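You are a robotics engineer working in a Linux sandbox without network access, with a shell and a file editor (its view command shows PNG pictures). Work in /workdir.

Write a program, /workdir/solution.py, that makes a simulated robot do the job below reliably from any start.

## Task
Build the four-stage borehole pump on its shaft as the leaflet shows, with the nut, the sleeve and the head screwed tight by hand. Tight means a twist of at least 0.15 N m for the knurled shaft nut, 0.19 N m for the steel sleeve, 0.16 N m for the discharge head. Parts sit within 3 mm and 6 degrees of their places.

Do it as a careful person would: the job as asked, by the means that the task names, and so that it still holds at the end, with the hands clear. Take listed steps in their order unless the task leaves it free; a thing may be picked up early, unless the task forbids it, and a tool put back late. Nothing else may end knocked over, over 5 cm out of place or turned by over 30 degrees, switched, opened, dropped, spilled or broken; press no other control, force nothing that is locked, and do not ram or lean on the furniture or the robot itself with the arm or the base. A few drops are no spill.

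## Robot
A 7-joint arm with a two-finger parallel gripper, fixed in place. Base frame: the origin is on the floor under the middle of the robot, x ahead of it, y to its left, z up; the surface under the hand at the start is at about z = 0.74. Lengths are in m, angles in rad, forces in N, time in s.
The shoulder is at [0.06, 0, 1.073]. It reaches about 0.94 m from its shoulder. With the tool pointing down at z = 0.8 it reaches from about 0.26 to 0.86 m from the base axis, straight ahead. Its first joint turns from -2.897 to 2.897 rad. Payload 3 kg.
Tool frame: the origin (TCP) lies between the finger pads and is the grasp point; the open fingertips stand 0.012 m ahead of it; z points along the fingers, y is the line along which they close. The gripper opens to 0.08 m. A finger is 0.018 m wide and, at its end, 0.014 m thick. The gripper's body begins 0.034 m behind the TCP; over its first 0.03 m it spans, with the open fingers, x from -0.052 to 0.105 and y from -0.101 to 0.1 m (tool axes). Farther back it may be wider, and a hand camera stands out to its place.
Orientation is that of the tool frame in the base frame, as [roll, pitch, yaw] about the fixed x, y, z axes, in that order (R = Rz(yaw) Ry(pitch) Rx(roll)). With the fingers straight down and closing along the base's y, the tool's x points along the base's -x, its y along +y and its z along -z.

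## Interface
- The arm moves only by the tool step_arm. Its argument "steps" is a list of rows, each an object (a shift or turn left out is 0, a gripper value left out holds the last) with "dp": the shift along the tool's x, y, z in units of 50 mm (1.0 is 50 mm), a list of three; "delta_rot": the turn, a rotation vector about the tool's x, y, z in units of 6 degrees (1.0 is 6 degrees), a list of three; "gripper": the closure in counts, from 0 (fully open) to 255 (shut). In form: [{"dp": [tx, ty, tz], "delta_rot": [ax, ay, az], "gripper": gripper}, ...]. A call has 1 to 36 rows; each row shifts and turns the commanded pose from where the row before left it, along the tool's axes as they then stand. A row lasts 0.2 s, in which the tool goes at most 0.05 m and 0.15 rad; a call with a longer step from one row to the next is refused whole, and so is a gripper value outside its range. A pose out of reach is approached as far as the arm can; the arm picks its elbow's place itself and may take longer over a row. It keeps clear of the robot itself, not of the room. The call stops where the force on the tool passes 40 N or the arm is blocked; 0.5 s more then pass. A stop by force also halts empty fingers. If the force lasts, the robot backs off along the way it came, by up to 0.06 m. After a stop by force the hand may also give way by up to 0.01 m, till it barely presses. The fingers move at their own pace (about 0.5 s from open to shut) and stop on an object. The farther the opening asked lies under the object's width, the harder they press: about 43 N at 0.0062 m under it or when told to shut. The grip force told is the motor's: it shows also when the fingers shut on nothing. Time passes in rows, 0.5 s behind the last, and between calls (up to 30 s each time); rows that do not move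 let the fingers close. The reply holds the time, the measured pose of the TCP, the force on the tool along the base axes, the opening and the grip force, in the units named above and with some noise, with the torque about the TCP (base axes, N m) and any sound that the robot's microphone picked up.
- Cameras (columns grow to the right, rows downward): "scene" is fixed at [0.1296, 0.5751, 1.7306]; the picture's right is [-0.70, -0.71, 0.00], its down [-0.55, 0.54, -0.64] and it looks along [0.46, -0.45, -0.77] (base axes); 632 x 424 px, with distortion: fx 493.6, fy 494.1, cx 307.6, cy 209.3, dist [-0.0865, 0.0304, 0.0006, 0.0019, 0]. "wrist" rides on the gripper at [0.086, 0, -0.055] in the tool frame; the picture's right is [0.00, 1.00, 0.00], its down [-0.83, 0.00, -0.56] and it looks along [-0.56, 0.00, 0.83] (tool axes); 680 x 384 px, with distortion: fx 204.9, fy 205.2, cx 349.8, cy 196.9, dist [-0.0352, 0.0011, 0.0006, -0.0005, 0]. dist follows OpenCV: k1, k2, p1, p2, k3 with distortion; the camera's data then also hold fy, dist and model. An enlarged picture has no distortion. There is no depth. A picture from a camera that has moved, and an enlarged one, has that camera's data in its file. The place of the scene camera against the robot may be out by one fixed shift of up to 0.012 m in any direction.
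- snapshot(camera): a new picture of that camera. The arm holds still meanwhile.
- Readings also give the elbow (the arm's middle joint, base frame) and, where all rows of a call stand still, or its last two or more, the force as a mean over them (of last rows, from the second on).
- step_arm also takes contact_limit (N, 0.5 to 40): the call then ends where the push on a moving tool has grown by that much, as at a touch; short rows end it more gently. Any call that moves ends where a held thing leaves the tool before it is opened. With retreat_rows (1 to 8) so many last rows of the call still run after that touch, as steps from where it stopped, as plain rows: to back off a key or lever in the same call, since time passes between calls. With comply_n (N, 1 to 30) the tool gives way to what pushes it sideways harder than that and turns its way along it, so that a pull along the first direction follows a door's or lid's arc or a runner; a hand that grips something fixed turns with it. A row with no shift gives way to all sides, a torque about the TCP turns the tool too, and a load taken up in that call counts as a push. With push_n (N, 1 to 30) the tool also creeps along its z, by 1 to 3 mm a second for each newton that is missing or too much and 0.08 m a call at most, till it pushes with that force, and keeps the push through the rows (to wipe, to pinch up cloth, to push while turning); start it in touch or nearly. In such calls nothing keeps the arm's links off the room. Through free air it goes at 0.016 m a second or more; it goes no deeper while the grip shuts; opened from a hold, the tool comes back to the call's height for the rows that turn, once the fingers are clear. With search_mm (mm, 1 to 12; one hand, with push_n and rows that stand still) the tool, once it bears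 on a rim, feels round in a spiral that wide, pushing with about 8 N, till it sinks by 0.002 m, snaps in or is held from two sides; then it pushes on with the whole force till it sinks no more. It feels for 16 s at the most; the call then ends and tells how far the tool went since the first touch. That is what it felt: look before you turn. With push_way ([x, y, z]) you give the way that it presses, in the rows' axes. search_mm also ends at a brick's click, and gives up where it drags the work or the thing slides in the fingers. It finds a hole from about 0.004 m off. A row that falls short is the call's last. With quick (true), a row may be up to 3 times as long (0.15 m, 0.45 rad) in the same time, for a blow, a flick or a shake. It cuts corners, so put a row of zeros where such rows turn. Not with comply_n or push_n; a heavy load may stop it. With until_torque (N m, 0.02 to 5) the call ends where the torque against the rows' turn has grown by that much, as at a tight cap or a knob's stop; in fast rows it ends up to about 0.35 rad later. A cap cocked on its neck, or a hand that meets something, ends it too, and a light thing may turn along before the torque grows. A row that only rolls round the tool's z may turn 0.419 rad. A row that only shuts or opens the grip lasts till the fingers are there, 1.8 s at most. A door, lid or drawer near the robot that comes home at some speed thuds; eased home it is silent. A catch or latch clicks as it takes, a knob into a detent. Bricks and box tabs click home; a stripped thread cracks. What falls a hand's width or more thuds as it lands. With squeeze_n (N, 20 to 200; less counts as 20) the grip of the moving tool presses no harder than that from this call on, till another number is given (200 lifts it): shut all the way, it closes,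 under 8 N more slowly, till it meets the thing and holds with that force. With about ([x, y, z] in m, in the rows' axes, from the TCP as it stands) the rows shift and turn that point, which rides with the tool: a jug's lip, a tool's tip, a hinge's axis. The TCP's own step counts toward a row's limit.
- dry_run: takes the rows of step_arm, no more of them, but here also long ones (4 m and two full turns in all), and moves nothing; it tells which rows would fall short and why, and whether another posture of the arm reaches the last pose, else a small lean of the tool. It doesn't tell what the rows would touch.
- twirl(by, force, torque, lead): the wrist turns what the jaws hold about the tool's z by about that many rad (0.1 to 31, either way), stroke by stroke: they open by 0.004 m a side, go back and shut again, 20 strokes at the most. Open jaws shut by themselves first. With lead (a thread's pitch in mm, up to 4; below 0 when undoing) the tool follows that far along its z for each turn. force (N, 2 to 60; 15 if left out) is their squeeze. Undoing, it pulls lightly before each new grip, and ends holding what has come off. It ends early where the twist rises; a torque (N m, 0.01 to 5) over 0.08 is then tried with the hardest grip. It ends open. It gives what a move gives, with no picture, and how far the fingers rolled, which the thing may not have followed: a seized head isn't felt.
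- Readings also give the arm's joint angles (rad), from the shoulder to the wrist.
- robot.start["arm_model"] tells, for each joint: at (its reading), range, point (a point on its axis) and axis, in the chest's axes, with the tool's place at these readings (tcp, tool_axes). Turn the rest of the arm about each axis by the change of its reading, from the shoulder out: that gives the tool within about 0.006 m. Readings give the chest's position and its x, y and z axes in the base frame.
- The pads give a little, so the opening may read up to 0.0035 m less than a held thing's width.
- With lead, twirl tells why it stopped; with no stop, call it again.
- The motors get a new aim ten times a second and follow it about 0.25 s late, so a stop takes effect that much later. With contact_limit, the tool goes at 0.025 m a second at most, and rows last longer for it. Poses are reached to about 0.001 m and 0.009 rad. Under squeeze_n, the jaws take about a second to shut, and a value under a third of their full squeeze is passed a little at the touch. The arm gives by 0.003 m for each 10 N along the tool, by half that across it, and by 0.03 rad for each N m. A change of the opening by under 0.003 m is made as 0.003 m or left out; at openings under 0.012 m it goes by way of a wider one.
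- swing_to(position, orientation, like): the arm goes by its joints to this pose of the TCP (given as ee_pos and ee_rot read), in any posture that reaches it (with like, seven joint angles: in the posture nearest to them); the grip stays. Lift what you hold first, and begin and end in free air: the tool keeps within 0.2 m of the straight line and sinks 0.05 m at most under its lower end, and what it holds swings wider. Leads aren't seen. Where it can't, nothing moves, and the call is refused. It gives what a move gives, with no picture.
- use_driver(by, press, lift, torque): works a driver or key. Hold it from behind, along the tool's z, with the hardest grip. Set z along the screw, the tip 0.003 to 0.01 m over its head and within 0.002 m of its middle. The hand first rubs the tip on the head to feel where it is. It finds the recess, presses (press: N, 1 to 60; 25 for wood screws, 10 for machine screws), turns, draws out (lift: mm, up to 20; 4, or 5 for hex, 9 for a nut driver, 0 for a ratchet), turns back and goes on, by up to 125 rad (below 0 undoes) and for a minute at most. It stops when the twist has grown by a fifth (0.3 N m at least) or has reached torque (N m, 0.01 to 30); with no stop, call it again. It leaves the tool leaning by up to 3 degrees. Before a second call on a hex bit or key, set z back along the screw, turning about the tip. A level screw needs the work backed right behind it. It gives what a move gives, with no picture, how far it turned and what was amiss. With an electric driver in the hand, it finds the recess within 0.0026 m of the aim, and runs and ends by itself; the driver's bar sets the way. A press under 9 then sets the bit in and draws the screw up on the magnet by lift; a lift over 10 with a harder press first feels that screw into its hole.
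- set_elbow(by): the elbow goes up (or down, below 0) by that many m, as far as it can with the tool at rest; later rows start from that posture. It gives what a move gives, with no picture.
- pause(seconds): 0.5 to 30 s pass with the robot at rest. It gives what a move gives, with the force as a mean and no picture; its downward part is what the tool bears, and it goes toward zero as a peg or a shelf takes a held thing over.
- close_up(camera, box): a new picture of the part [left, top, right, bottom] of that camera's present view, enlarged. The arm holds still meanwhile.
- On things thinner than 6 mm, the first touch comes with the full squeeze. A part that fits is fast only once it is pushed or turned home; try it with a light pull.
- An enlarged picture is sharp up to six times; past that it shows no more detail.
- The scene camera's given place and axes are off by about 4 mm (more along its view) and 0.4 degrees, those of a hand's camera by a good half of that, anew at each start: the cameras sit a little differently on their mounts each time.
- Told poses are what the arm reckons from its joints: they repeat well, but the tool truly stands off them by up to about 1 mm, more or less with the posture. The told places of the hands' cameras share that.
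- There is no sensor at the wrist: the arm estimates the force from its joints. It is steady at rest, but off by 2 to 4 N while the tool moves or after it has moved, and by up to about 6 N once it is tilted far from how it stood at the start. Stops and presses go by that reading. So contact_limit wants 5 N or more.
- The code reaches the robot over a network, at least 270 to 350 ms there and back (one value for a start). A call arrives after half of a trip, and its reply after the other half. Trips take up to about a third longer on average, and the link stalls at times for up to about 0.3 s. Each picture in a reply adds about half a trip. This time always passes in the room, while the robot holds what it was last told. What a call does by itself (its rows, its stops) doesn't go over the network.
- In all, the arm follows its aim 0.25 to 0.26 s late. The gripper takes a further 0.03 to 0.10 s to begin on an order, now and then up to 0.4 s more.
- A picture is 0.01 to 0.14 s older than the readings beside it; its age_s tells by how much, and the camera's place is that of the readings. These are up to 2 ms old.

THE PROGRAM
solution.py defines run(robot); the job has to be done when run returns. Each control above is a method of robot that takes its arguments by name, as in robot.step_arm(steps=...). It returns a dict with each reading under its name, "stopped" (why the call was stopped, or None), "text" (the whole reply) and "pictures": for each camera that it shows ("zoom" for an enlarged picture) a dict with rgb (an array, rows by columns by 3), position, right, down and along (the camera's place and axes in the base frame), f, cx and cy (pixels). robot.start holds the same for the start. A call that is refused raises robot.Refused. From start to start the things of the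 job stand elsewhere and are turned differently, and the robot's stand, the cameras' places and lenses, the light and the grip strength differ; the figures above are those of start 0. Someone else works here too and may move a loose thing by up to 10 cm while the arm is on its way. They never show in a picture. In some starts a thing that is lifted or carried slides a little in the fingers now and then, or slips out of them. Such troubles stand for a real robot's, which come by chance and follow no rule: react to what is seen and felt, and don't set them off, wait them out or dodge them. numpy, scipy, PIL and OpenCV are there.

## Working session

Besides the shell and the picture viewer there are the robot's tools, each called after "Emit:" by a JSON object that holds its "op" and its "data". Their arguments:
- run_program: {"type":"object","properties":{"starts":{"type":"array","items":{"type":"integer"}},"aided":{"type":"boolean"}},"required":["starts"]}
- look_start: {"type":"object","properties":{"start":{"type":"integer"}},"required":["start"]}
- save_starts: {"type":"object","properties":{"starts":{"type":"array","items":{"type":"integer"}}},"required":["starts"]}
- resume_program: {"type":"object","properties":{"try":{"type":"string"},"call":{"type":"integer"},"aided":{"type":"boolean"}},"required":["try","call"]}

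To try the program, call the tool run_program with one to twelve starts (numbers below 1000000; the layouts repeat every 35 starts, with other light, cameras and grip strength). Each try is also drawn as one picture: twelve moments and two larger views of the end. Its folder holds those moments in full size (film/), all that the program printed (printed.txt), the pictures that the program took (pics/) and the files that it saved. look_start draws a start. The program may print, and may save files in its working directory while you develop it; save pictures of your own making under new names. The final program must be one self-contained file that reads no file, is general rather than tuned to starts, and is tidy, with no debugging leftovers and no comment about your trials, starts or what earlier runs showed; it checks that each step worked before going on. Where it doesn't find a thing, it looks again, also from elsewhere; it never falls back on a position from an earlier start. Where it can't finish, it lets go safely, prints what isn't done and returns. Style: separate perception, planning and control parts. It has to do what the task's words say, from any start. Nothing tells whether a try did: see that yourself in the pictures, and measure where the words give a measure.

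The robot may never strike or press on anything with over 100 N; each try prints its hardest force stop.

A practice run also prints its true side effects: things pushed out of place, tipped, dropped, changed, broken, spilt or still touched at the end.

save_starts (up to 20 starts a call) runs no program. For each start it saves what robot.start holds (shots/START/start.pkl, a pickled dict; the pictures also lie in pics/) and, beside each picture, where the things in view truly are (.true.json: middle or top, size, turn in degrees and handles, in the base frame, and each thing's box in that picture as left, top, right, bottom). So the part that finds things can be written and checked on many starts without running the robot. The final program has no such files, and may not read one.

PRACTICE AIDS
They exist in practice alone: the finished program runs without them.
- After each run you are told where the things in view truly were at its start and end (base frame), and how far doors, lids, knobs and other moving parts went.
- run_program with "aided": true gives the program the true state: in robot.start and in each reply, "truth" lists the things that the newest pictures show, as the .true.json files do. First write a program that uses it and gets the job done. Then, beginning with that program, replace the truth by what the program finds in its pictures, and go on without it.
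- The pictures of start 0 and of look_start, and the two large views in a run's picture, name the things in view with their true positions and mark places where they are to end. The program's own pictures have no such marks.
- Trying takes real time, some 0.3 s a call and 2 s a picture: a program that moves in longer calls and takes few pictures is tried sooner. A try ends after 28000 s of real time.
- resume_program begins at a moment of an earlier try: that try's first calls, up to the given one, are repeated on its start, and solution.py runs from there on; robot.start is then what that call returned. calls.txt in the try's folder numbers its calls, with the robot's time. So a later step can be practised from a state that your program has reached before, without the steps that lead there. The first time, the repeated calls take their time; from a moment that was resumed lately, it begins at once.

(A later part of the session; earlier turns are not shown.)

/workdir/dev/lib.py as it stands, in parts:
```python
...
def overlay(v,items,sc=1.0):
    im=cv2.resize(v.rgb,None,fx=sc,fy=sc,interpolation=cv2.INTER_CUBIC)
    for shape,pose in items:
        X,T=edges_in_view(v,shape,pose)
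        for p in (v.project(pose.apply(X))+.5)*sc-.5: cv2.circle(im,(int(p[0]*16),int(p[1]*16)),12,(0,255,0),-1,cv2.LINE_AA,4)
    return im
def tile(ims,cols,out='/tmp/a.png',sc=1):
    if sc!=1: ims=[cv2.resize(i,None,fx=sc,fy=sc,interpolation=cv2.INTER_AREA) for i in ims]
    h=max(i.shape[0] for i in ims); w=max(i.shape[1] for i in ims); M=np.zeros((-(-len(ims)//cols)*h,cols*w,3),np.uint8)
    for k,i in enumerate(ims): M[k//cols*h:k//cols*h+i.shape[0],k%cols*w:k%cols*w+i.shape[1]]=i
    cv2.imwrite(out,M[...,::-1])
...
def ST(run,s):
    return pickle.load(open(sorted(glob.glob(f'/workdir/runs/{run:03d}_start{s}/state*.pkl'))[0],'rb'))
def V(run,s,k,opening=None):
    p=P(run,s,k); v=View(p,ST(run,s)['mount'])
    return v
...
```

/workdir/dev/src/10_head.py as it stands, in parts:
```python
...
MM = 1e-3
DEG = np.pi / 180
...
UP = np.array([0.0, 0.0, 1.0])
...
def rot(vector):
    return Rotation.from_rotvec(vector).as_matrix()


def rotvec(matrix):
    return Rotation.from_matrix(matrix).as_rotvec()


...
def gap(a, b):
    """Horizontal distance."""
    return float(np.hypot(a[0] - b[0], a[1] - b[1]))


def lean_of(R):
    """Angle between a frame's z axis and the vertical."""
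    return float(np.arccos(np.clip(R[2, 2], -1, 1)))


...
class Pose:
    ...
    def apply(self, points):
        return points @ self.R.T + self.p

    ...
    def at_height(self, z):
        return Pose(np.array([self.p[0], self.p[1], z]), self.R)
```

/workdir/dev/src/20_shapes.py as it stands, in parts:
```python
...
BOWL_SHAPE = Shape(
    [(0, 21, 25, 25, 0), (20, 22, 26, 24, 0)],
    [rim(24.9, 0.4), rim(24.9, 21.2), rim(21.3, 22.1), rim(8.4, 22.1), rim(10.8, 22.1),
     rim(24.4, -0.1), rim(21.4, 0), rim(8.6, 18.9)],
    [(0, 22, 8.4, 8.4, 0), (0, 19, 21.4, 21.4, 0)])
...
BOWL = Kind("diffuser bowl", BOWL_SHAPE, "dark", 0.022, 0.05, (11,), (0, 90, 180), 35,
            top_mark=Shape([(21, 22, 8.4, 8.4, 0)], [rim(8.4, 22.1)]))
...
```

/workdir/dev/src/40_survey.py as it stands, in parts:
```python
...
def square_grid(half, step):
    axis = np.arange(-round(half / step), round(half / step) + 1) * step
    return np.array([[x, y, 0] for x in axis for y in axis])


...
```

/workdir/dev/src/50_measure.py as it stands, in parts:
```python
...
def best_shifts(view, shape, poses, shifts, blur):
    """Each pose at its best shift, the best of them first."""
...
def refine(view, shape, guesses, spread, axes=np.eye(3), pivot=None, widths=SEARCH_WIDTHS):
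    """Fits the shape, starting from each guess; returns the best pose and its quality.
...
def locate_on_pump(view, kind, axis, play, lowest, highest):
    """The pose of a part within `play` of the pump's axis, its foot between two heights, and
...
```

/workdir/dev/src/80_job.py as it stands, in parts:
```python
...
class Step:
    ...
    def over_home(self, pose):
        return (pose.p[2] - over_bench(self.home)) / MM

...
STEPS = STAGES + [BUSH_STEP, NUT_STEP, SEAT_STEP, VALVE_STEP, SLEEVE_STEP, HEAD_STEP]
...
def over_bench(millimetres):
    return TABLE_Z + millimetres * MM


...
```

Emit:
{"op": "run_program", "data": {"starts": [72,75,77,78,79,80,81,82,84,85,86,88]}}

```text
start 72: the program ran to its end; ended at 988 s after 403 calls; force stops 0; side effects: none; picture: runs/051_start72/film.png
truly, at the start (base frame, m): stage impeller middle [0.65, -0.171, 0.751], turned -155.0 degrees; diffuser bowl middle [0.588, -0.407, 0.751], turned -130.0 degrees; stage impeller middle [0.48, 0.219, 0.751], turned 85.0 degrees; diffuser bowl middle [0.421, -0.25, 0.751], turned -109.0 degrees; stage impeller middle [0.669, 0.155, 0.751], turned 80.0 degrees; diffuser bowl middle [0.78, -0.31, 0.751], turned -109.0 degrees; stage impeller middle [0.442, -0.009, 0.751], turned 16.0 degrees; diffuser bowl middle [0.524, -0.163, 0.751], turned 7.0 degrees; shaft bush middle [0.717, 0.079, 0.746], turned 62.0 degrees; valve seat middle [0.579, 0.219, 0.758], turned -45.0 degrees; check valve middle [0.53, 0.05, 0.752], turned -60.0 degrees; knurled shaft nut middle [0.789, 0.002, 0.746], turned 39.0 degrees; steel sleeve middle [0.555, -0.293, 0.768], turned -154.0 degrees; discharge head middle [0.755, -0.112, 0.759], turned -133.0 degrees
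truly, at the end (base frame, m): valve seat middle [0.604, -0.051, 0.899], turned -75.0 degrees; check valve middle [0.604, -0.05, 0.925], turned -70.0 degrees; steel sleeve middle [0.605, -0.05, 0.856], turned -80.0 degrees; discharge head middle [0.605, -0.05, 0.939], turned -130.0 degrees; leaflet middle [0.933, 0.046, 0.873], turned -91.0 degrees
p [ 0.368  -0.1988  0.239 ] 0.37349910640117584 0.98
[397 957 p84]    feel [ 0.0861 -0.0799 -0.139 ] [-1.2 -1.8  0. ]
[399 959 p84]    settle [-0.0139 -0.1799 -0.239 ] [-0.1356  0.0555 -0.0724]
[400 984 p84]    ! the twist at the wrist rose to the torque asked for None [ 0.6052 -0.051   0.9539] [-0.1 -0.7  0.1] 0.0646 
[400 984 p84]    twirl [ 0.6052 -0.051   0.9539] 0.0646 1.204 3
[402 985 p85]   on pump [-0.1719  0.2285  0.0835] 0.4185756205188406 0.95
The pump is built.
END [403, 987.5, 85]

start 75: the program ran to its end; ended at 1581 s after 610 calls; force stops 1, the hardest at 40 N; side effects: none; picture: runs/051_start75/film.png
truly, at the start (base frame, m): stage impeller middle [0.698, 0.527, 0.751], turned -135.0 degrees; diffuser bowl middle [0.567, 0.216, 0.751], turned 52.0 degrees; stage impeller middle [0.369, 0.209, 0.751], turned -171.0 degrees; diffuser bowl middle [0.648, 0.161, 0.751], turned 91.0 degrees; stage impeller middle [0.487, 0.258, 0.751], turned -87.0 degrees; diffuser bowl middle [0.768, 0.25, 0.751], turned -156.0 degrees; stage impeller middle [0.328, 0.419, 0.751], turned 180.0 degrees; diffuser bowl middle [0.539, 0.456, 0.751], turned 51.0 degrees; shaft bush middle [0.503, 0.383, 0.746], turned 156.0 degrees; valve seat middle [0.47, 0.496, 0.758], turned 159.0 degrees; check valve middle [0.811, 0.183, 0.752], turned 106.0 degrees; knurled shaft nut middle [0.626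, 0.445, 0.746], turned 114.0 degrees; steel sleeve middle [0.801, 0.023, 0.768], turned 6.0 degrees; discharge head middle [0.696, 0.385, 0.759], turned -143.0 degrees
truly, at the end (base frame, m): valve seat middle [0.604, 0.322, 0.899], turned 156.0 degrees; check valve middle [0.605, 0.322, 0.925], turned 123.0 degrees; steel sleeve middle [0.605, 0.322, 0.856], turned 24.0 degrees; discharge head middle [0.605, 0.322, 0.939], turned -116.0 degrees; leaflet middle [0.9, 0.532, 0.873], turned -43.0 degrees
1084 -0.0729  0.6324] 0.41556630956836776 0.96
[605 1551 p121]    feel [-0.8615 -0.0775  0.4676] [-1.4  0.3 -1.4]
[606 1552 p121]    settle [ 0.0385 -0.0775 -0.5324] [-0.1321 -0.1151  0.1839]
[607 1577 p121]    ! the twist at the wrist rose to the torque asked for None [0.6043 0.3212 0.9546] [-1.2  1.2 -0.5] 0.0643 
[607 1577 p121]    twirl [0.6043 0.3212 0.9546] 0.0643 2.129 3
[609 1578 p122]   on pump [ 0.003   0.1267 -0.2364] 0.4165231721376333 0.97
The pump is built.
END [610, 1580.8, 122]

start 77: the program ran to its end; ended at 1177 s after 512 calls; force stops 0; side effects: none; picture: runs/051_start77/film.png
truly, at the start (base frame, m): stage impeller middle [0.663, 0.242, 0.751], turned 94.0 degrees; diffuser bowl middle [0.478, -0.103, 0.751], turned -74.0 degrees; stage impeller middle [0.469, -0.024, 0.751], turned -43.0 degrees; diffuser bowl middle [0.664, -0.24, 0.751], turned 124.0 degrees; stage impeller middle [0.658, 0.063, 0.751], turned 115.0 degrees; diffuser bowl middle [0.542, -0.224, 0.751], turned 16.0 degrees; stage impeller middle [0.405, -0.162, 0.751], turned -170.0 degrees; diffuser bowl middle [0.529, -0.31, 0.751], turned 138.0 degrees; shaft bush middle [0.511, 0.212, 0.746], turned -150.0 degrees; valve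 seat middle [0.585, 0.142, 0.758], turned -164.0 degrees; check valve middle [0.714, 0.129, 0.752], turned 123.0 degrees; knurled shaft nut middle [0.726, -0.063, 0.746], turned 47.0 degrees; steel sleeve middle [0.794, -0.43, 0.768], turned -51.0 degrees; discharge head middle [0.776, -0.15, 0.759], turned -102.0 degrees
truly, at the end (base frame, m): valve seat middle [0.605, -0.1, 0.899], turned 166.0 degrees; check valve middle [0.605, -0.1, 0.925], turned 103.0 degrees; steel sleeve middle [0.605, -0.1, 0.856], turned 93.0 degrees; discharge head middle [0.605, -0.1, 0.939], turned -101.0 degrees; leaflet middle [0.965, -0.109, 0.873], turned -101.0 degrees
[ 0.1953 -0.2024  0.2912] 0.3422632360088484 0.95
[507 1147 p107]    feel [-0.4546  0.0848  0.1088] [1.  0.3 0.8]
[508 1148 p107]    settle [-0.5546  0.0848  0.2088] [ 0.1742 -0.2923  0.3743]
[509 1173 p107]    ! the twist at the wrist rose to the torque asked for None [ 0.6054 -0.0994  0.9546] [1.3 0.4 1.5] 0.0651 
[509 1173 p107]    twirl [ 0.6054 -0.0994  0.9546] 0.0651 1.78 3
[511 1174 p108]   on pump [0.0051 0.2113 0.0545] 0.40487957518844064 0.95
The pump is built.
END [512, 1176.5, 108]

start 78: the program ran to its end; ended at 141 s after 95 calls; force stops 0; side effects: none; picture: runs/051_start78/film.png
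truly, at the start (base frame, m): stage impeller middle [0.483, 0.087, 0.751], turned 91.0 degrees; diffuser bowl middle [0.664, -0.349, 0.751], turned -153.0 degrees; stage impeller middle [0.616, 0.289, 0.751], turned 13.0 degrees; diffuser bowl middle [0.467, -0.227, 0.751], turned 46.0 degrees; stage impeller middle [0.44, 0.218, 0.751], turned 160.0 degrees; diffuser bowl middle [0.591, -0.252, 0.751], turned 169.0 degrees; stage impeller middle [0.52, 0.161, 0.751], turned 16.0 degrees; diffuser bowl middle [0.728, -0.192, 0.751], turned 169.0 degrees; shaft bush middle [0.798, 0.092, 0.746], turned -179.0 degrees; valve seat middle [0.375, 0.092, 0.758], turned -55.0 degrees; check valve middle [0.539, 0.078, 0.752], turned -4.0 degrees; knurled shaft nut middle [0.65, 0.106, 0.746], turned -86.0 degrees; steel sleeve middle [0.6, -0.142, 0.768], turned -175.0 degrees; discharge head middle [0.768, -0.083, 0.759], turned -79.0 degrees
truly, at the end (base frame, m): stage impeller middle [0.605, 0.0, 0.805], turned 90.0 degrees; diffuser bowl middle [0.664, -0.349, 0.751], turned -153.0 degrees; stage impeller middle [0.616, 0.289, 0.751], turned 13.0 degrees; diffuser bowl middle [0.467, -0.227, 0.751], turned 46.0 degrees; stage impeller middle [0.44, 0.218, 0.751], turned 160.0 degrees; diffuser bowl middle [0.591, -0.252, 0.751], turned 169.0 degrees; stage impeller middle [0.52, 0.161, 0.751], turned 16.0 degrees; diffuser bowl middle [0.607, 0.002, 0.808], turned -171.0 degrees; shaft bush middle [0.798, 0.092, 0.746], turned -179.0 degrees; valve seat middle [0.375, 0.092, 0.758], turned -55.0 degrees; check valve middle [0.539, 0.078, 0.752], turned -4.0 degrees; knurled shaft nut middle [0.65, 0.106, 0.746], turned -86.0 degrees; steel sleeve middle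 [0.6, -0.142, 0.768], turned -175.0 degrees; discharge head middle [0.768, -0.083, 0.759], turned -79.0 degrees; leaflet middle [0.958, -0.072, 0.873], turned -92.0 degrees
TEP 1 diffuser bowl [-0.145, 0.12, 0.143, 2.196, -0.021, 0.831, -0.328]
[94 139 p38]   on pump [0.16 0.43 6.55] 0.9555943918359988 0.7
Step 2: the diffuser bowl is stuck where the fingers cannot reach it.
Stopped because the diffuser bowl is stuck where the fingers cannot reach it. Not done: diffuser bowl, stage impeller, diffuser bowl, stage impeller, diffuser bowl, stage impeller, diffuser bowl, shaft bush, shaft nut, valve seat, check valve, steel sleeve, discharge head.
END [95, 141.2, 38]

start 79: the program ran to its end; ended at 1575 s after 629 calls; force stops 0; side effects: none; picture: runs/051_start79/film.png
truly, at the start (base frame, m): stage impeller middle [0.528, 0.165, 0.751], turned -7.0 degrees; diffuser bowl middle [0.629, 0.221, 0.751], turned 1.0 degrees; stage impeller middle [0.374, 0.417, 0.751], turned -4.0 degrees; diffuser bowl middle [0.865, 0.18, 0.751], turned 11.0 degrees; stage impeller middle [0.57, 0.098, 0.751], turned -125.0 degrees; diffuser bowl middle [0.777, 0.277, 0.751], turned -148.0 degrees; stage impeller middle [0.459, 0.328, 0.751], turned -46.0 degrees; diffuser bowl middle [0.926, 0.067, 0.751], turned 126.0 degrees; shaft bush middle [0.729, 0.457, 0.746], turned 84.0 degrees; valve seat middle [0.499, 0.433, 0.758], turned 77.0 degrees; check valve middle [0.623, 0.533, 0.752], turned 68.0 degrees; knurled shaft nut middle [0.639, 0.463, 0.746], turned -141.0 degrees; steel sleeve middle [0.702, 0.053, 0.768], turned -6.0 degrees; discharge head middle [0.744, 0.359, 0.759], turned -38.0 degrees
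truly, at the end (base frame, m): valve seat middle [0.605, 0.321, 0.899], turned 78.0 degrees; check valve middle [0.605, 0.321, 0.925], turned 60.0 degrees; steel sleeve middle [0.605, 0.322, 0.856], turned 18.0 degrees; discharge head middle [0.605, 0.322, 0.939], turned -24.0 degrees; leaflet middle [0.783, 0.596, 0.873], turned -44.0 degrees
2849 -0.0959  0.5308] 0.3748760219597745 0.95
[624 1545 p121]    feel [-0.0492  0.2481  0.2692] [-1.8 -2.1  0.4]
[625 1546 p121]    settle [-0.0492  0.1481  0.4692] [-0.0184  0.0143  0.4103]
[626 1571 p121]    ! the twist at the wrist rose to the torque asked for None [0.6045 0.3223 0.9545] [-2.5 -1.8 -0.6] 0.0646 
[626 1571 p121]    twirl [0.6045 0.3223 0.9545] 0.0646 1.484 3
[628 1572 p122]   on pump [ 0.0618  0.2749 -0.0853] 0.34184195415174756 0.98
The pump is built.
END [629, 1574.7, 122]

start 80: the program ran to its end; ended at 1143 s after 473 calls; force stops 1, the hardest at 40 N; side effects: none; picture: runs/051_start80/film.png
truly, at the start (base frame, m): stage impeller middle [0.219, 0.707, 0.751], turned -46.0 degrees; diffuser bowl middle [0.514, 0.633, 0.751], turned 47.0 degrees; stage impeller middle [0.329, 0.507, 0.751], turned 83.0 degrees; diffuser bowl middle [0.6, 0.335, 0.751], turned -175.0 degrees; stage impeller middle [0.256, 0.424, 0.751], turned -121.0 degrees; diffuser bowl middle [0.652, 0.398, 0.751], turned 44.0 degrees; stage impeller middle [0.369, 0.652, 0.751], turned 155.0 degrees; diffuser bowl middle [0.343, 0.256, 0.751], turned -15.0 degrees; shaft bush middle [0.452, 0.679, 0.746], turned -40.0 degrees; valve seat middle [0.138, 0.632, 0.758], turned 138.0 degrees; check valve middle [0.429, 0.567, 0.752], turned -112.0 degrees; knurled shaft nut middle [0.511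, 0.538, 0.746], turned -52.0 degrees; steel sleeve middle [0.798, 0.374, 0.768], turned 171.0 degrees; discharge head middle [0.612, 0.532, 0.759], turned 132.0 degrees
truly, at the end (base frame, m): valve seat middle [0.464, 0.463, 0.899], turned 103.0 degrees; check valve middle [0.463, 0.463, 0.925], turned -141.0 degrees; steel sleeve middle [0.463, 0.463, 0.856], turned -19.0 degrees; discharge head middle [0.463, 0.463, 0.939], turned 125.0 degrees; leaflet middle [0.592, 0.805, 0.873], turned -49.0 degrees
[ 0.1675 -0.2273  0.6482] 0.4003111935444183 0.96
[468 1113 p103]    feel [ 0.3932 -0.1053 -0.3482] [0.2 0.  2.2]
[469 1114 p103]    settle [ 0.1932 -0.2053  0.0518] [ 0.3017 -0.1081  0.0398]
[470 1138 p103]    ! the twist at the wrist rose to the torque asked for None [0.4629 0.4634 0.9557] [ 0.2 -1.5  0.9] 0.0654 
[470 1138 p103]    twirl [0.4629 0.4634 0.9557] 0.0654 1.466 3
[472 1140 p104]   on pump [-0.0851  0.2534 -0.2372] 0.2571724961160678 0.95
The pump is built.
END [473, 1142.5, 104]

start 81: the program ran to its end; ended at 1610 s after 643 calls; force stops 0; side effects: none; picture: runs/051_start81/film.png
truly, at the start (base frame, m): stage impeller middle [0.289, 0.616, 0.751], turned -32.0 degrees; diffuser bowl middle [0.614, 0.302, 0.751], turned -56.0 degrees; stage impeller middle [0.448, 0.633, 0.751], turned -44.0 degrees; diffuser bowl middle [0.51, 0.247, 0.751], turned -124.0 degrees; stage impeller middle [0.81, 0.472, 0.751], turned 79.0 degrees; diffuser bowl middle [0.853, 0.387, 0.751], turned -7.0 degrees; stage impeller middle [0.493, 0.34, 0.751], turned 84.0 degrees; diffuser bowl middle [0.773, 0.317, 0.751], turned 50.0 degrees; shaft bush middle [0.345, 0.338, 0.746], turned -62.0 degrees; valve seat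 middle [0.365, 0.545, 0.758], turned -49.0 degrees; check valve middle [0.415, 0.735, 0.752], turned -157.0 degrees; knurled shaft nut middle [0.613, 0.558, 0.746], turned -3.0 degrees; steel sleeve middle [0.71, 0.176, 0.768], turned -30.0 degrees; discharge head middle [0.64, 0.416, 0.759], turned 137.0 degrees
truly, at the end (base frame, m): valve seat middle [0.534, 0.464, 0.899], turned -61.0 degrees; check valve middle [0.533, 0.464, 0.925], turned 171.0 degrees; steel sleeve middle [0.534, 0.463, 0.856], turned -106.0 degrees; discharge head middle [0.534, 0.463, 0.939], turned 166.0 degrees; leaflet middle [0.677, 0.735, 0.873], turned -34.0 degrees
mp [0.1901 0.2209 0.2587] 0.3136320788036586 0.96
[638 1582 p127]    feel [-0.0197 -0.2143  0.3413] [0.4 1.5 0.2]
[639 1583 p127]    settle [-0.0197 -0.2143  0.0413] [-0.13   -0.0675  0.4074]
[640 1606 p127]    ! the twist at the wrist rose to the torque asked for None [0.5337 0.4641 0.9548] [ 0.7  0.4 -2.6] 0.0653 
[640 1606 p127]    twirl [0.5337 0.4641 0.9548] 0.0653 0.593 3
[642 1607 p128]   on pump [-0.2121  0.1677  0.4929] 0.3062223821779487 0.98
The pump is built.
END [643, 1609.6, 128]

start 82: the program ran to its end; ended at 1606 s after 644 calls; force stops 0; side effects: none; picture: runs/051_start82/film.png
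truly, at the start (base frame, m): stage impeller middle [0.52, 0.201, 0.751], turned -172.0 degrees; diffuser bowl middle [0.44, 0.275, 0.751], turned -44.0 degrees; stage impeller middle [0.41, 0.398, 0.751], turned 122.0 degrees; diffuser bowl middle [0.602, 0.166, 0.751], turned 64.0 degrees; stage impeller middle [0.761, 0.403, 0.751], turned 14.0 degrees; diffuser bowl middle [0.586, 0.494, 0.751], turned -5.0 degrees; stage impeller middle [0.39, 0.589, 0.751], turned -127.0 degrees; diffuser bowl middle [0.741, 0.239, 0.751], turned 180.0 degrees; shaft bush middle [0.739, 0.477, 0.746], turned -142.0 degrees; valve seat middle [0.463, 0.533, 0.758], turned 138.0 degrees; check valve middle [0.42, 0.66, 0.752], turned 75.0 degrees; knurled shaft nut middle [0.686, 0.439, 0.746], turned 57.0 degrees; steel sleeve middle [0.712, 0.099, 0.768], turned -31.0 degrees; discharge head middle [0.7, 0.337, 0.759], turned -19.0 degrees
truly, at the end (base frame, m): valve seat middle [0.569, 0.357, 0.899], turned 134.0 degrees; check valve middle [0.569, 0.357, 0.925], turned 51.0 degrees; steel sleeve middle [0.569, 0.357, 0.856], turned 176.0 degrees; discharge head middle [0.569, 0.357, 0.939], turned -46.0 degrees; leaflet middle [0.789, 0.63, 0.873], turned -41.0 degrees
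.0056 -0.0098  0.5817] 0.3396097018172449 0.96
[639 1577 p127]    feel [-0.4046  0.0161  0.1183] [-0.6 -0.4  1. ]
[640 1578 p127]    settle [-0.0046  0.2161 -0.2817] [ 0.0518  0.2412 -0.4894]
[641 1602 p127]    ! the twist at the wrist rose to the torque asked for None [0.5695 0.3573 0.9552] [ 0.6 -1.2 -0.5] 0.0652 
[641 1602 p127]    twirl [0.5695 0.3573 0.9552] 0.0652 2.478 3
[643 1604 p128]   on pump [-0.1155  0.0399 -0.2489] 0.5407269065283056 0.97
The pump is built.
END [644, 1606.3, 128]

start 84: the program ran to its end; ended at 1136 s after 470 calls; force stops 0; side effects: none; picture: runs/051_start84/film.png
truly, at the start (base frame, m): stage impeller middle [0.45, 0.629, 0.751], turned 91.0 degrees; diffuser bowl middle [0.857, 0.27, 0.751], turned -20.0 degrees; stage impeller middle [0.584, 0.592, 0.751], turned 177.0 degrees; diffuser bowl middle [0.892, 0.166, 0.751], turned -64.0 degrees; stage impeller middle [0.427, 0.503, 0.751], turned -154.0 degrees; diffuser bowl middle [0.791, 0.111, 0.751], turned 173.0 degrees; stage impeller middle [0.388, 0.37, 0.751], turned 175.0 degrees; diffuser bowl middle [0.455, 0.221, 0.751], turned -74.0 degrees; shaft bush middle [0.74, 0.336, 0.746], turned -109.0 degrees; valve seat middle [0.377, 0.571, 0.758], turned -84.0 degrees; check valve middle [0.614, 0.537, 0.752], turned 41.0 degrees; knurled shaft nut middle [0.537, 0.487, 0.746], turned 178.0 degrees; steel sleeve middle [0.663, 0.168, 0.768], turned -172.0 degrees; discharge head middle [0.745, 0.453, 0.759], turned -125.0 degrees
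truly, at the end (base frame, m): valve seat middle [0.569, 0.357, 0.899], turned -99.0 degrees; check valve middle [0.569, 0.358, 0.925], turned 35.0 degrees; steel sleeve middle [0.569, 0.357, 0.856], turned 148.0 degrees; discharge head middle [0.569, 0.357, 0.939], turned -127.0 degrees; leaflet middle [0.817, 0.631, 0.873], turned -35.0 degrees
2 p96]   on pump [0.3843 0.2836 0.6614] 0.4542886828374433 0.97
[465 1106 p96]    feel [-0.3529 -0.6022 -0.2614] [2.  1.5 1.1]
[466 1107 p96]    settle [0.4471 0.2978 0.0386] [0.1137 0.131  0.2201]
[467 1131 p96]    ! the twist at the wrist rose to the torque asked for None [0.57   0.3566 0.9548] [ 1.3 -1.1  0.7] 0.0653 
[467 1131 p96]    twirl [0.57   0.3566 0.9548] 0.0653 0.768 3
[469 1133 p97]   on pump [0.0443 0.1337 0.209 ] 0.31667657542099703 0.97
The pump is built.
END [470, 1135.4, 97]

start 85: the program ran to its end; ended at 1155 s after 481 calls; force stops 0; side effects: none; picture: runs/051_start85/film.png
truly, at the start (base frame, m): stage impeller middle [0.717, 0.227, 0.751], turned 88.0 degrees; diffuser bowl middle [0.551, 0.089, 0.751], turned 150.0 degrees; stage impeller middle [0.773, 0.101, 0.751], turned 81.0 degrees; diffuser bowl middle [0.67, -0.182, 0.751], turned 128.0 degrees; stage impeller middle [0.798, -0.128, 0.751], turned -133.0 degrees; diffuser bowl middle [0.615, -0.297, 0.751], turned -178.0 degrees; stage impeller middle [0.664, 0.075, 0.751], turned 14.0 degrees; diffuser bowl middle [0.454, -0.425, 0.751], turned 16.0 degrees; shaft bush middle [0.825, 0.045, 0.746], turned -109.0 degrees; valve seat middle [0.446, 0.157, 0.758], turned 151.0 degrees; check valve middle [0.532, -0.18, 0.752], turned -34.0 degrees; knurled shaft nut middle [0.674, -0.011, 0.746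], turned 123.0 degrees; steel sleeve middle [0.423, -0.106, 0.768], turned 179.0 degrees; discharge head middle [0.754, -0.227, 0.759], turned -95.0 degrees
truly, at the end (base frame, m): valve seat middle [0.606, -0.1, 0.899], turned 121.0 degrees; check valve middle [0.605, -0.1, 0.925], turned -14.0 degrees; steel sleeve middle [0.605, -0.1, 0.856], turned 106.0 degrees; discharge head middle [0.605, -0.1, 0.939], turned -91.0 degrees; leaflet middle [0.967, -0.154, 0.873], turned -88.0 degrees
76  0.031  0.4125] 0.34519629460339074 0.94
[476 1125 p107]    feel [-0.4494 -0.2782 -0.3125] [ 0.1  2.3 -0.1]
[477 1126 p107]    settle [-0.3494 -0.2782  0.9875] [ 0.0382 -0.2023 -0.1895]
[478 1151 p107]    ! the twist at the wrist rose to the torque asked for None [ 0.6053 -0.0994  0.9567] [-1.3  2.  -1.4] 0.0651 
[478 1151 p107]    twirl [ 0.6053 -0.0994  0.9567] 0.0651 1.92 3
[480 1152 p108]   on pump [0.1107 0.1796 0.2269] 0.42799501095577974 0.96
The pump is built.
END [481, 1154.7, 108]

start 86: the program ran to its end; ended at 1008 s after 419 calls; force stops 0; side effects: none; picture: runs/051_start86/film.png
truly, at the start (base frame, m): stage impeller middle [0.671, -0.304, 0.751], turned 143.0 degrees; diffuser bowl middle [0.467, -0.437, 0.751], turned 158.0 degrees; stage impeller middle [0.596, 0.002, 0.751], turned 40.0 degrees; diffuser bowl middle [0.434, -0.174, 0.751], turned -52.0 degrees; stage impeller middle [0.76, 0.19, 0.751], turned 87.0 degrees; diffuser bowl middle [0.499, -0.012, 0.751], turned 7.0 degrees; stage impeller middle [0.7, -0.003, 0.751], turned -140.0 degrees; diffuser bowl middle [0.593, -0.325, 0.751], turned 87.0 degrees; shaft bush middle [0.523, -0.249, 0.746], turned 178.0 degrees; valve seat middle [0.573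, 0.133, 0.758], turned -17.0 degrees; check valve middle [0.733, 0.063, 0.752], turned 18.0 degrees; knurled shaft nut middle [0.794, 0.013, 0.746], turned 27.0 degrees; steel sleeve middle [0.785, -0.433, 0.768], turned -175.0 degrees; discharge head middle [0.763, -0.142, 0.759], turned 25.0 degrees
truly, at the end (base frame, m): valve seat middle [0.604, -0.15, 0.899], turned -37.0 degrees; check valve middle [0.605, -0.15, 0.925], turned -1.0 degrees; steel sleeve middle [0.605, -0.15, 0.856], turned -96.0 degrees; discharge head middle [0.605, -0.15, 0.939], turned 20.0 degrees; leaflet middle [0.965, -0.098, 0.873], turned -98.0 degrees
 [0.0187 0.0396 0.3035] 0.4049969726982246 0.95
[413 977 p90]    feel [-0.6583 -0.1654 -0.8035] [-0.4  1.9 -1.5]
[415 979 p90]    settle [ 0.5417 -0.0654  0.3965] [ 0.1104  0.0458 -0.143 ]
[416 1004 p90]    ! the twist at the wrist rose to the torque asked for None [ 0.6046 -0.1512  0.9547] [ 1.   4.4 -0.6] 0.0641 
[416 1004 p90]    twirl [ 0.6046 -0.1512  0.9547] 0.0641 1.204 3
[418 1005 p91]   on pump [-0.0662  0.2969  0.0344] 0.36360971459351576 0.95
The pump is built.
END [419, 1007.7, 91]

start 88: the program ran to its end; ended at 1716 s after 719 calls; force stops 0; side effects: none; picture: runs/051_start88/film.png
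truly, at the start (base frame, m): stage impeller middle [0.413, 0.448, 0.751], turned 172.0 degrees; diffuser bowl middle [0.54, 0.145, 0.751], turned 3.0 degrees; stage impeller middle [0.596, 0.422, 0.751], turned 139.0 degrees; diffuser bowl middle [0.775, 0.257, 0.751], turned -42.0 degrees; stage impeller middle [0.621, 0.069, 0.751], turned -155.0 degrees; diffuser bowl middle [0.746, 0.052, 0.751], turned 88.0 degrees; stage impeller middle [0.746, 0.345, 0.751], turned -14.0 degrees; diffuser bowl middle [0.618, 0.146, 0.751], turned -120.0 degrees; shaft bush middle [0.451, 0.389, 0.746], turned 178.0 degrees; valve seat middle [0.488, 0.289, 0.758], turned 15.0 degrees; check valve middle [0.697, 0.48, 0.752], turned -175.0 degrees; knurled shaft nut middle [0.666, 0.355, 0.746], turned -132.0 degrees; steel sleeve middle [0.489, 0.041, 0.768], turned -27.0 degrees; discharge head middle [0.778, 0.167, 0.759], turned 15.0 degrees
truly, at the end (base frame, m): valve seat middle [0.605, 0.25, 0.899], turned 15.0 degrees; check valve middle [0.605, 0.251, 0.925], turned -174.0 degrees; steel sleeve middle [0.605, 0.25, 0.856], turned 20.0 degrees; discharge head middle [0.605, 0.25, 0.939], turned 11.0 degrees; leaflet middle [0.953, 0.268, 0.873], turned -85.0 degrees
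0687 -0.069   0.4519] 0.2611092096016605 0.94
[714 1699 p148]    feel [ 0.0034  0.0997 -0.5519] [-0.9 -0.3  0.8]
[715 1700 p148]    settle [ 0.0034 -0.0003  0.7481] [ 0.0169 -0.0161 -0.1061]
[716 1712 p148]    ! the twist at the wrist rose to the torque asked for None [0.6052 0.25   0.9559] [-1.3 -0.1  0.3] 0.0648 
[716 1712 p148]    twirl [0.6052 0.25   0.9559] 0.0648 0.017 2
[718 1714 p149]   on pump [ 0.115  -0.0249  0.3722] 0.23592865432260865 0.94
The pump is built.
END [719, 1715.8, 149]
```

```bash
cd /workdir && grep -vE "settle" runs/051_start78/printed.txt | cut -c1-150 | sed -n 1,48p; cat > /tmp/y7.py <<'E'
exec(open('/workdir/dev/lib.py').read())
L=[l for l in open('runs/051_start78/printed.txt') if 'on pump' in l or 'in hand' in l]
ks=[int(re.search(r'p(\d+)\]',l)[1]) for l in L][:4]
print(ks)
tile([V(51,78,k).rgb for k in ks],2,sc=.85)
E
python3 /tmp/y7.py
```

```text
[5 3 p4] stand [0.6043 0.     0.74  ] -0.0027 0.9370881224580672
[17 22 p12] calib [ 0.6051 -0.0008  0.74  ] -0.0019 [-0.0011  0.     -0.0002 -0.0015  0.0009 -0.0001] 0.956737761016979
[17 22 p12] hex [ 0.0563 -0.0622  0.    ] 0.7765 -0.2821
[17 22 p12] leaflet [ 0.8551 -0.0571  0.74  ]
[30 52 p18] survey [('seat', 0.375, 0.093), ('impeller', 0.611, 0.281), ('impeller', 0.439, 0.211), ('sleeve', 0.6, -0.142), ('valve', 0.537, 0.075), 
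[30 52 p18] STEP 0 stage impeller [-0.295, 0.426, -0.15, 1.515, 0.058, 1.21, -0.033]
[32 57 p19]   look stage impeller [0.4835 0.0866 0.751 ] [2.33 5.32] 0 [0.93, 0.93, 0.58]
[33 57 p19]   grasp [ 0.2018  0.4323  0.764  -0.      0.     -0.1889] True 0.034 0.0
[35 63 p20]   hover [ 0.057  -0.0607] 0.91
[36 67 p20]    feel [ 0.0553  0.233  -0.2   ] [ 1.3 -0.8  1.3]
[37 68 p20]    grip 0.015 26.9
[40 73 p21]   in hand [ 0.1895 -0.7024  0.0951] [ 0.0212 -0.3086  0.2041] 0.89
[44 79 p21]    feel [-0.1557  0.1249 -0.6935] [ 3.3 -1.6  0.1]
[46 82 p21]    feel [-0.0557 -0.0751  0.7   ] [1.4 2.1 2.6]
[46 82 p21]   foot at 112.81
[49 85 p22]   on pump [ 0.0024  0.2668 -0.0663] 0.504165351058882 0.83
[49 85 p22] STEP 1 diffuser bowl [-0.12, 0.161, 0.119, 2.222, -0.028, 0.761, 0.017]
[52 91 p23]   look diffuser bowl [ 0.7286 -0.1919  0.751 ] [-2.57  0.81] 0 [0.86, 0.86, 0.7]
[53 91 p23]   grasp [-0.2796  0.6956  0.762   0.     -0.      0.2796] True 0.068 0.0
[56 96 p24]   hover [-0.1266 -0.3601] 0.86
[57 100 p24]    feel [-0.2595  0.5957  0.    ] [ 1.6 -2.2 -0.2]
[58 102 p24]    grip 0.049 27.3
[61 107 p25]   in hand [-0.4634 -1.1975  0.5237] [-0.0051 -0.3641 -0.    ] 0.87
[63 112 p25]    feel [0.4077 0.0817 0.4774] [ 2.5  0.3 -0.6]
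[67 118 p25]    feel [-0.4923 -0.5183  0.7   ] [ 3.1 -0.6  0.6]
[67 118 p25]   foot at 113.78
[70 121 p26]   on pump [-0.06  0.03  6.04] 1.165364195097181 0.59
[72 122 p27]   on pump [0.16 0.45 6.53] 0.7577378989663417 0.72
Step 2: the diffuser bowl is not in its place.
[72 122 p27] STEP 1 diffuser bowl [-0.143, 0.12, 0.145, 2.199, -0.028, 0.822, -0.321]
[74 124 p28]   on pump [0.2  0.41 6.15] 0.6577272750172841 0.66
Step 2: the diffuser bowl is stuck where the fingers cannot reach it.
[74 124 p28] STEP 1 diffuser bowl [-0.143, 0.12, 0.145, 2.199, -0.028, 0.822, -0.321]
[76 126 p29]   on pump [0.17 0.49 6.88] 0.8435703998487789 0.69
Step 2: the diffuser bowl is stuck where the fingers cannot reach it.
[76 126 p29] STEP 1 diffuser bowl [-0.147, 0.12, 0.145, 2.196, -0.019, 0.833, -0.33]
[78 127 p30]   on pump [0.25 0.43 7.22] 0.858512446213543 0.7
Step 2: the diffuser bowl is stuck where the fingers cannot reach it.
[78 127 p30] STEP 1 diffuser bowl [-0.145, 0.119, 0.145, 2.199, -0.019, 0.82, -0.328]
[80 129 p31]   on pump [0.31 0.32 6.81] 0.6961956062659643 0.66
Step 2: the diffuser bowl is stuck where the fingers cannot reach it.
[80 129 p31] STEP 1 diffuser bowl [-0.141, 0.12, 0.143, 2.197, -0.033, 0.829, -0.316]
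[82 130 p32]   on pump [0.21 0.5  6.86] 0.9490485434676676 0.69
Step 2: the diffuser bowl is stuck where the fingers cannot reach it.
[82 130 p32] STEP 1 diffuser bowl [-0.145, 0.117, 0.143, 2.203, -0.019, 0.819, -0.33]
[84 132 p33]   on pump [0.22 0.45 6.27] 0.8221363779841561 0.7
Step 2: the diffuser bowl is stuck where the fingers cannot reach it.
[84 132 p33] STEP 1 diffuser bowl [-0.145, 0.122, 0.145, 2.197, -0.021, 0.827, -0.326]
[21, 22, 25, 26]
```

View /tmp/a.png

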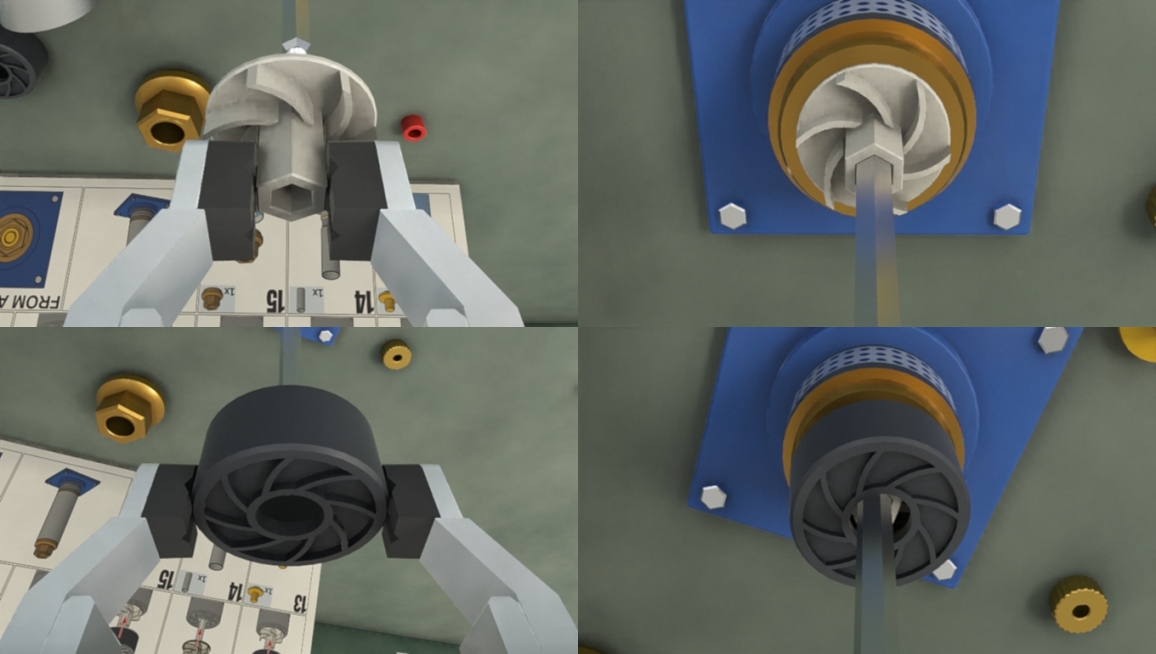

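```bash
cd /workdir && nproc && cat > /tmp/y8.py <<'E'
exec(open('/workdir/dev/lib.py').read())
from multiprocessing import Pool
jobs=[]
for d in sorted(glob.glob('runs/0[3-5]*_start*')):
    r=int(d[5:8]); s=int(d.split('start')[1])
    if r not in (45,51): continue
    cur=None;after=False
    for l in open(d+'/printed.txt'):
        m=re.search(r'STEP (\d+)',l)
        if m: cur=int(m[1])
        if 'foot at' in l: after=True
        m=re.search(r'p(\d+)\]   on pump',l)
        if m and after and cur<8 and cur%2: jobs.append((r,s,int(m[1]),cur))
        if m: after=False
jobs+=[(51,78,k,1) for k in (27,28,29)]
def f(j):
    r,s,k,i=j; v=V(r,s,k); axis=Pose(*ST(r,s)['axis']); st=STEPS[i]; home=over_bench(st.home); out=[]
    for play in (0,0.004):
        p,q=locate_on_pump(v,BOWL,axis,play,home-.003,home+.006)
        out+=[gap(p.p,axis.p)/MM,st.over_home(p),lean_of(p.R)/DEG,q]
    return out
with Pool(4) as p: R=np.array(p.map(f,jobs))
bad=np.array([j[:2]==(51,78) for j in jobs])
print(len(jobs)); print(np.percentile(R[~bad],[0,2,10,50,90,98,100],axis=0).round(2)); print(R[bad].round(2))
for i in np.argsort(-R[:,4])[:9]: print(jobs[i],R[i].round(2))
E
time python3 /tmp/y8.py
```

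```text
2
96
[[ 0.09 -1.62  0.03  0.68  0.12 -0.71  0.02  0.68]
 [ 0.14 -1.01  0.07  0.71  0.18 -0.66  0.04  0.7 ]
 [ 0.2  -0.74  0.12  0.73  0.29 -0.48  0.09  0.73]
 [ 0.45 -0.22  0.3   0.77  0.7  -0.15  0.19  0.77]
 [ 0.92  0.32  0.59  0.81  1.19  0.3   0.33  0.81]
 [ 1.1   0.64  0.93  0.82  1.37  0.46  0.5   0.83]
 [ 1.21  0.93  1.28  0.84  1.52  0.74  0.73  0.84]]
[[ 0.07  6.04  1.17  0.59  2.46  3.08  0.92  0.63]
 [ 0.48  6.53  0.76  0.72  5.58 -1.2   1.17  0.67]
 [ 0.46  6.15  0.66  0.66  5.6  -1.4   1.2   0.66]
 [ 0.52  6.88  0.84  0.69  5.49 -0.18  1.25  0.67]]
(51, 78, 28, 1) [ 0.46  6.15  0.66  0.66  5.6  -1.4   1.2   0.66]
(51, 78, 27, 1) [ 0.48  6.53  0.76  0.72  5.58 -1.2   1.17  0.67]
(51, 78, 29, 1) [ 0.52  6.88  0.84  0.69  5.49 -0.18  1.25  0.67]
(51, 78, 26, 1) [0.07 6.04 1.17 0.59 2.46 3.08 0.92 0.63]
(45, 71, 42, 5) [ 0.46 -1.07  0.84  0.75  1.52  0.04  0.43  0.76]
(45, 37, 42, 5) [ 0.55 -1.62  0.78  0.71  1.39 -0.69  0.24  0.72]
(51, 88, 38, 3) [ 0.42 -0.81  1.21  0.77  1.36  0.28  0.16  0.78]
(45, 76, 26, 1) [1.17 0.08 0.14 0.83 1.35 0.39 0.16 0.83]
(51, 84, 48, 5) [ 0.3  -0.27  0.5   0.78  1.34  0.74  0.73  0.76]
real	0m6.051s
user	0m10.298s
sys	0m1.414s
```

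```bash
cd /workdir && cat > /tmp/y9.py <<'E'
exec(open('/workdir/dev/lib.py').read())
axis=Pose(*ST(51,78)['axis']); st=STEPS[1]; home=over_bench(st.home); ims=[]
for k in (26,27,28):
    v=V(51,78,k)
    gs=[Pose(axis.at_height(home+.015).p+[.002,.002,0],rot([a*DEG,b*DEG,0]))@Pose(-.011*UP) for a in(-8,-4,0,4,8) for b in(-8,-4,0,4,8)]
    gs=best_shifts(v,BOWL_SHAPE,gs,square_grid(.003,.0005),2.0)[:4]
    p,q=refine(v,BOWL_SHAPE,gs,[.002,.002,.002,.1,.1,0])
    print((p.apply(.011*UP)-axis.at_height(home+.011).p)/MM,rotvec(p.R)/DEG,q)
    ims.append(overlay(v,[(BOWL_SHAPE,p)],1.5)[60:520,200:820])
tile(ims[:2],2)
E
python3 /tmp/y9.py
```

```text
[2.1738 1.6613 3.2847] [-6.7588  6.1448  0.1935] 0.8206176819735176
[1.4718 1.4628 3.8986] [-6.7132  6.3584 -0.2472] 0.7402328803861702
[1.5313 1.4012 3.705 ] [-6.673   6.3221 -0.2457] 0.7381553658617859
```

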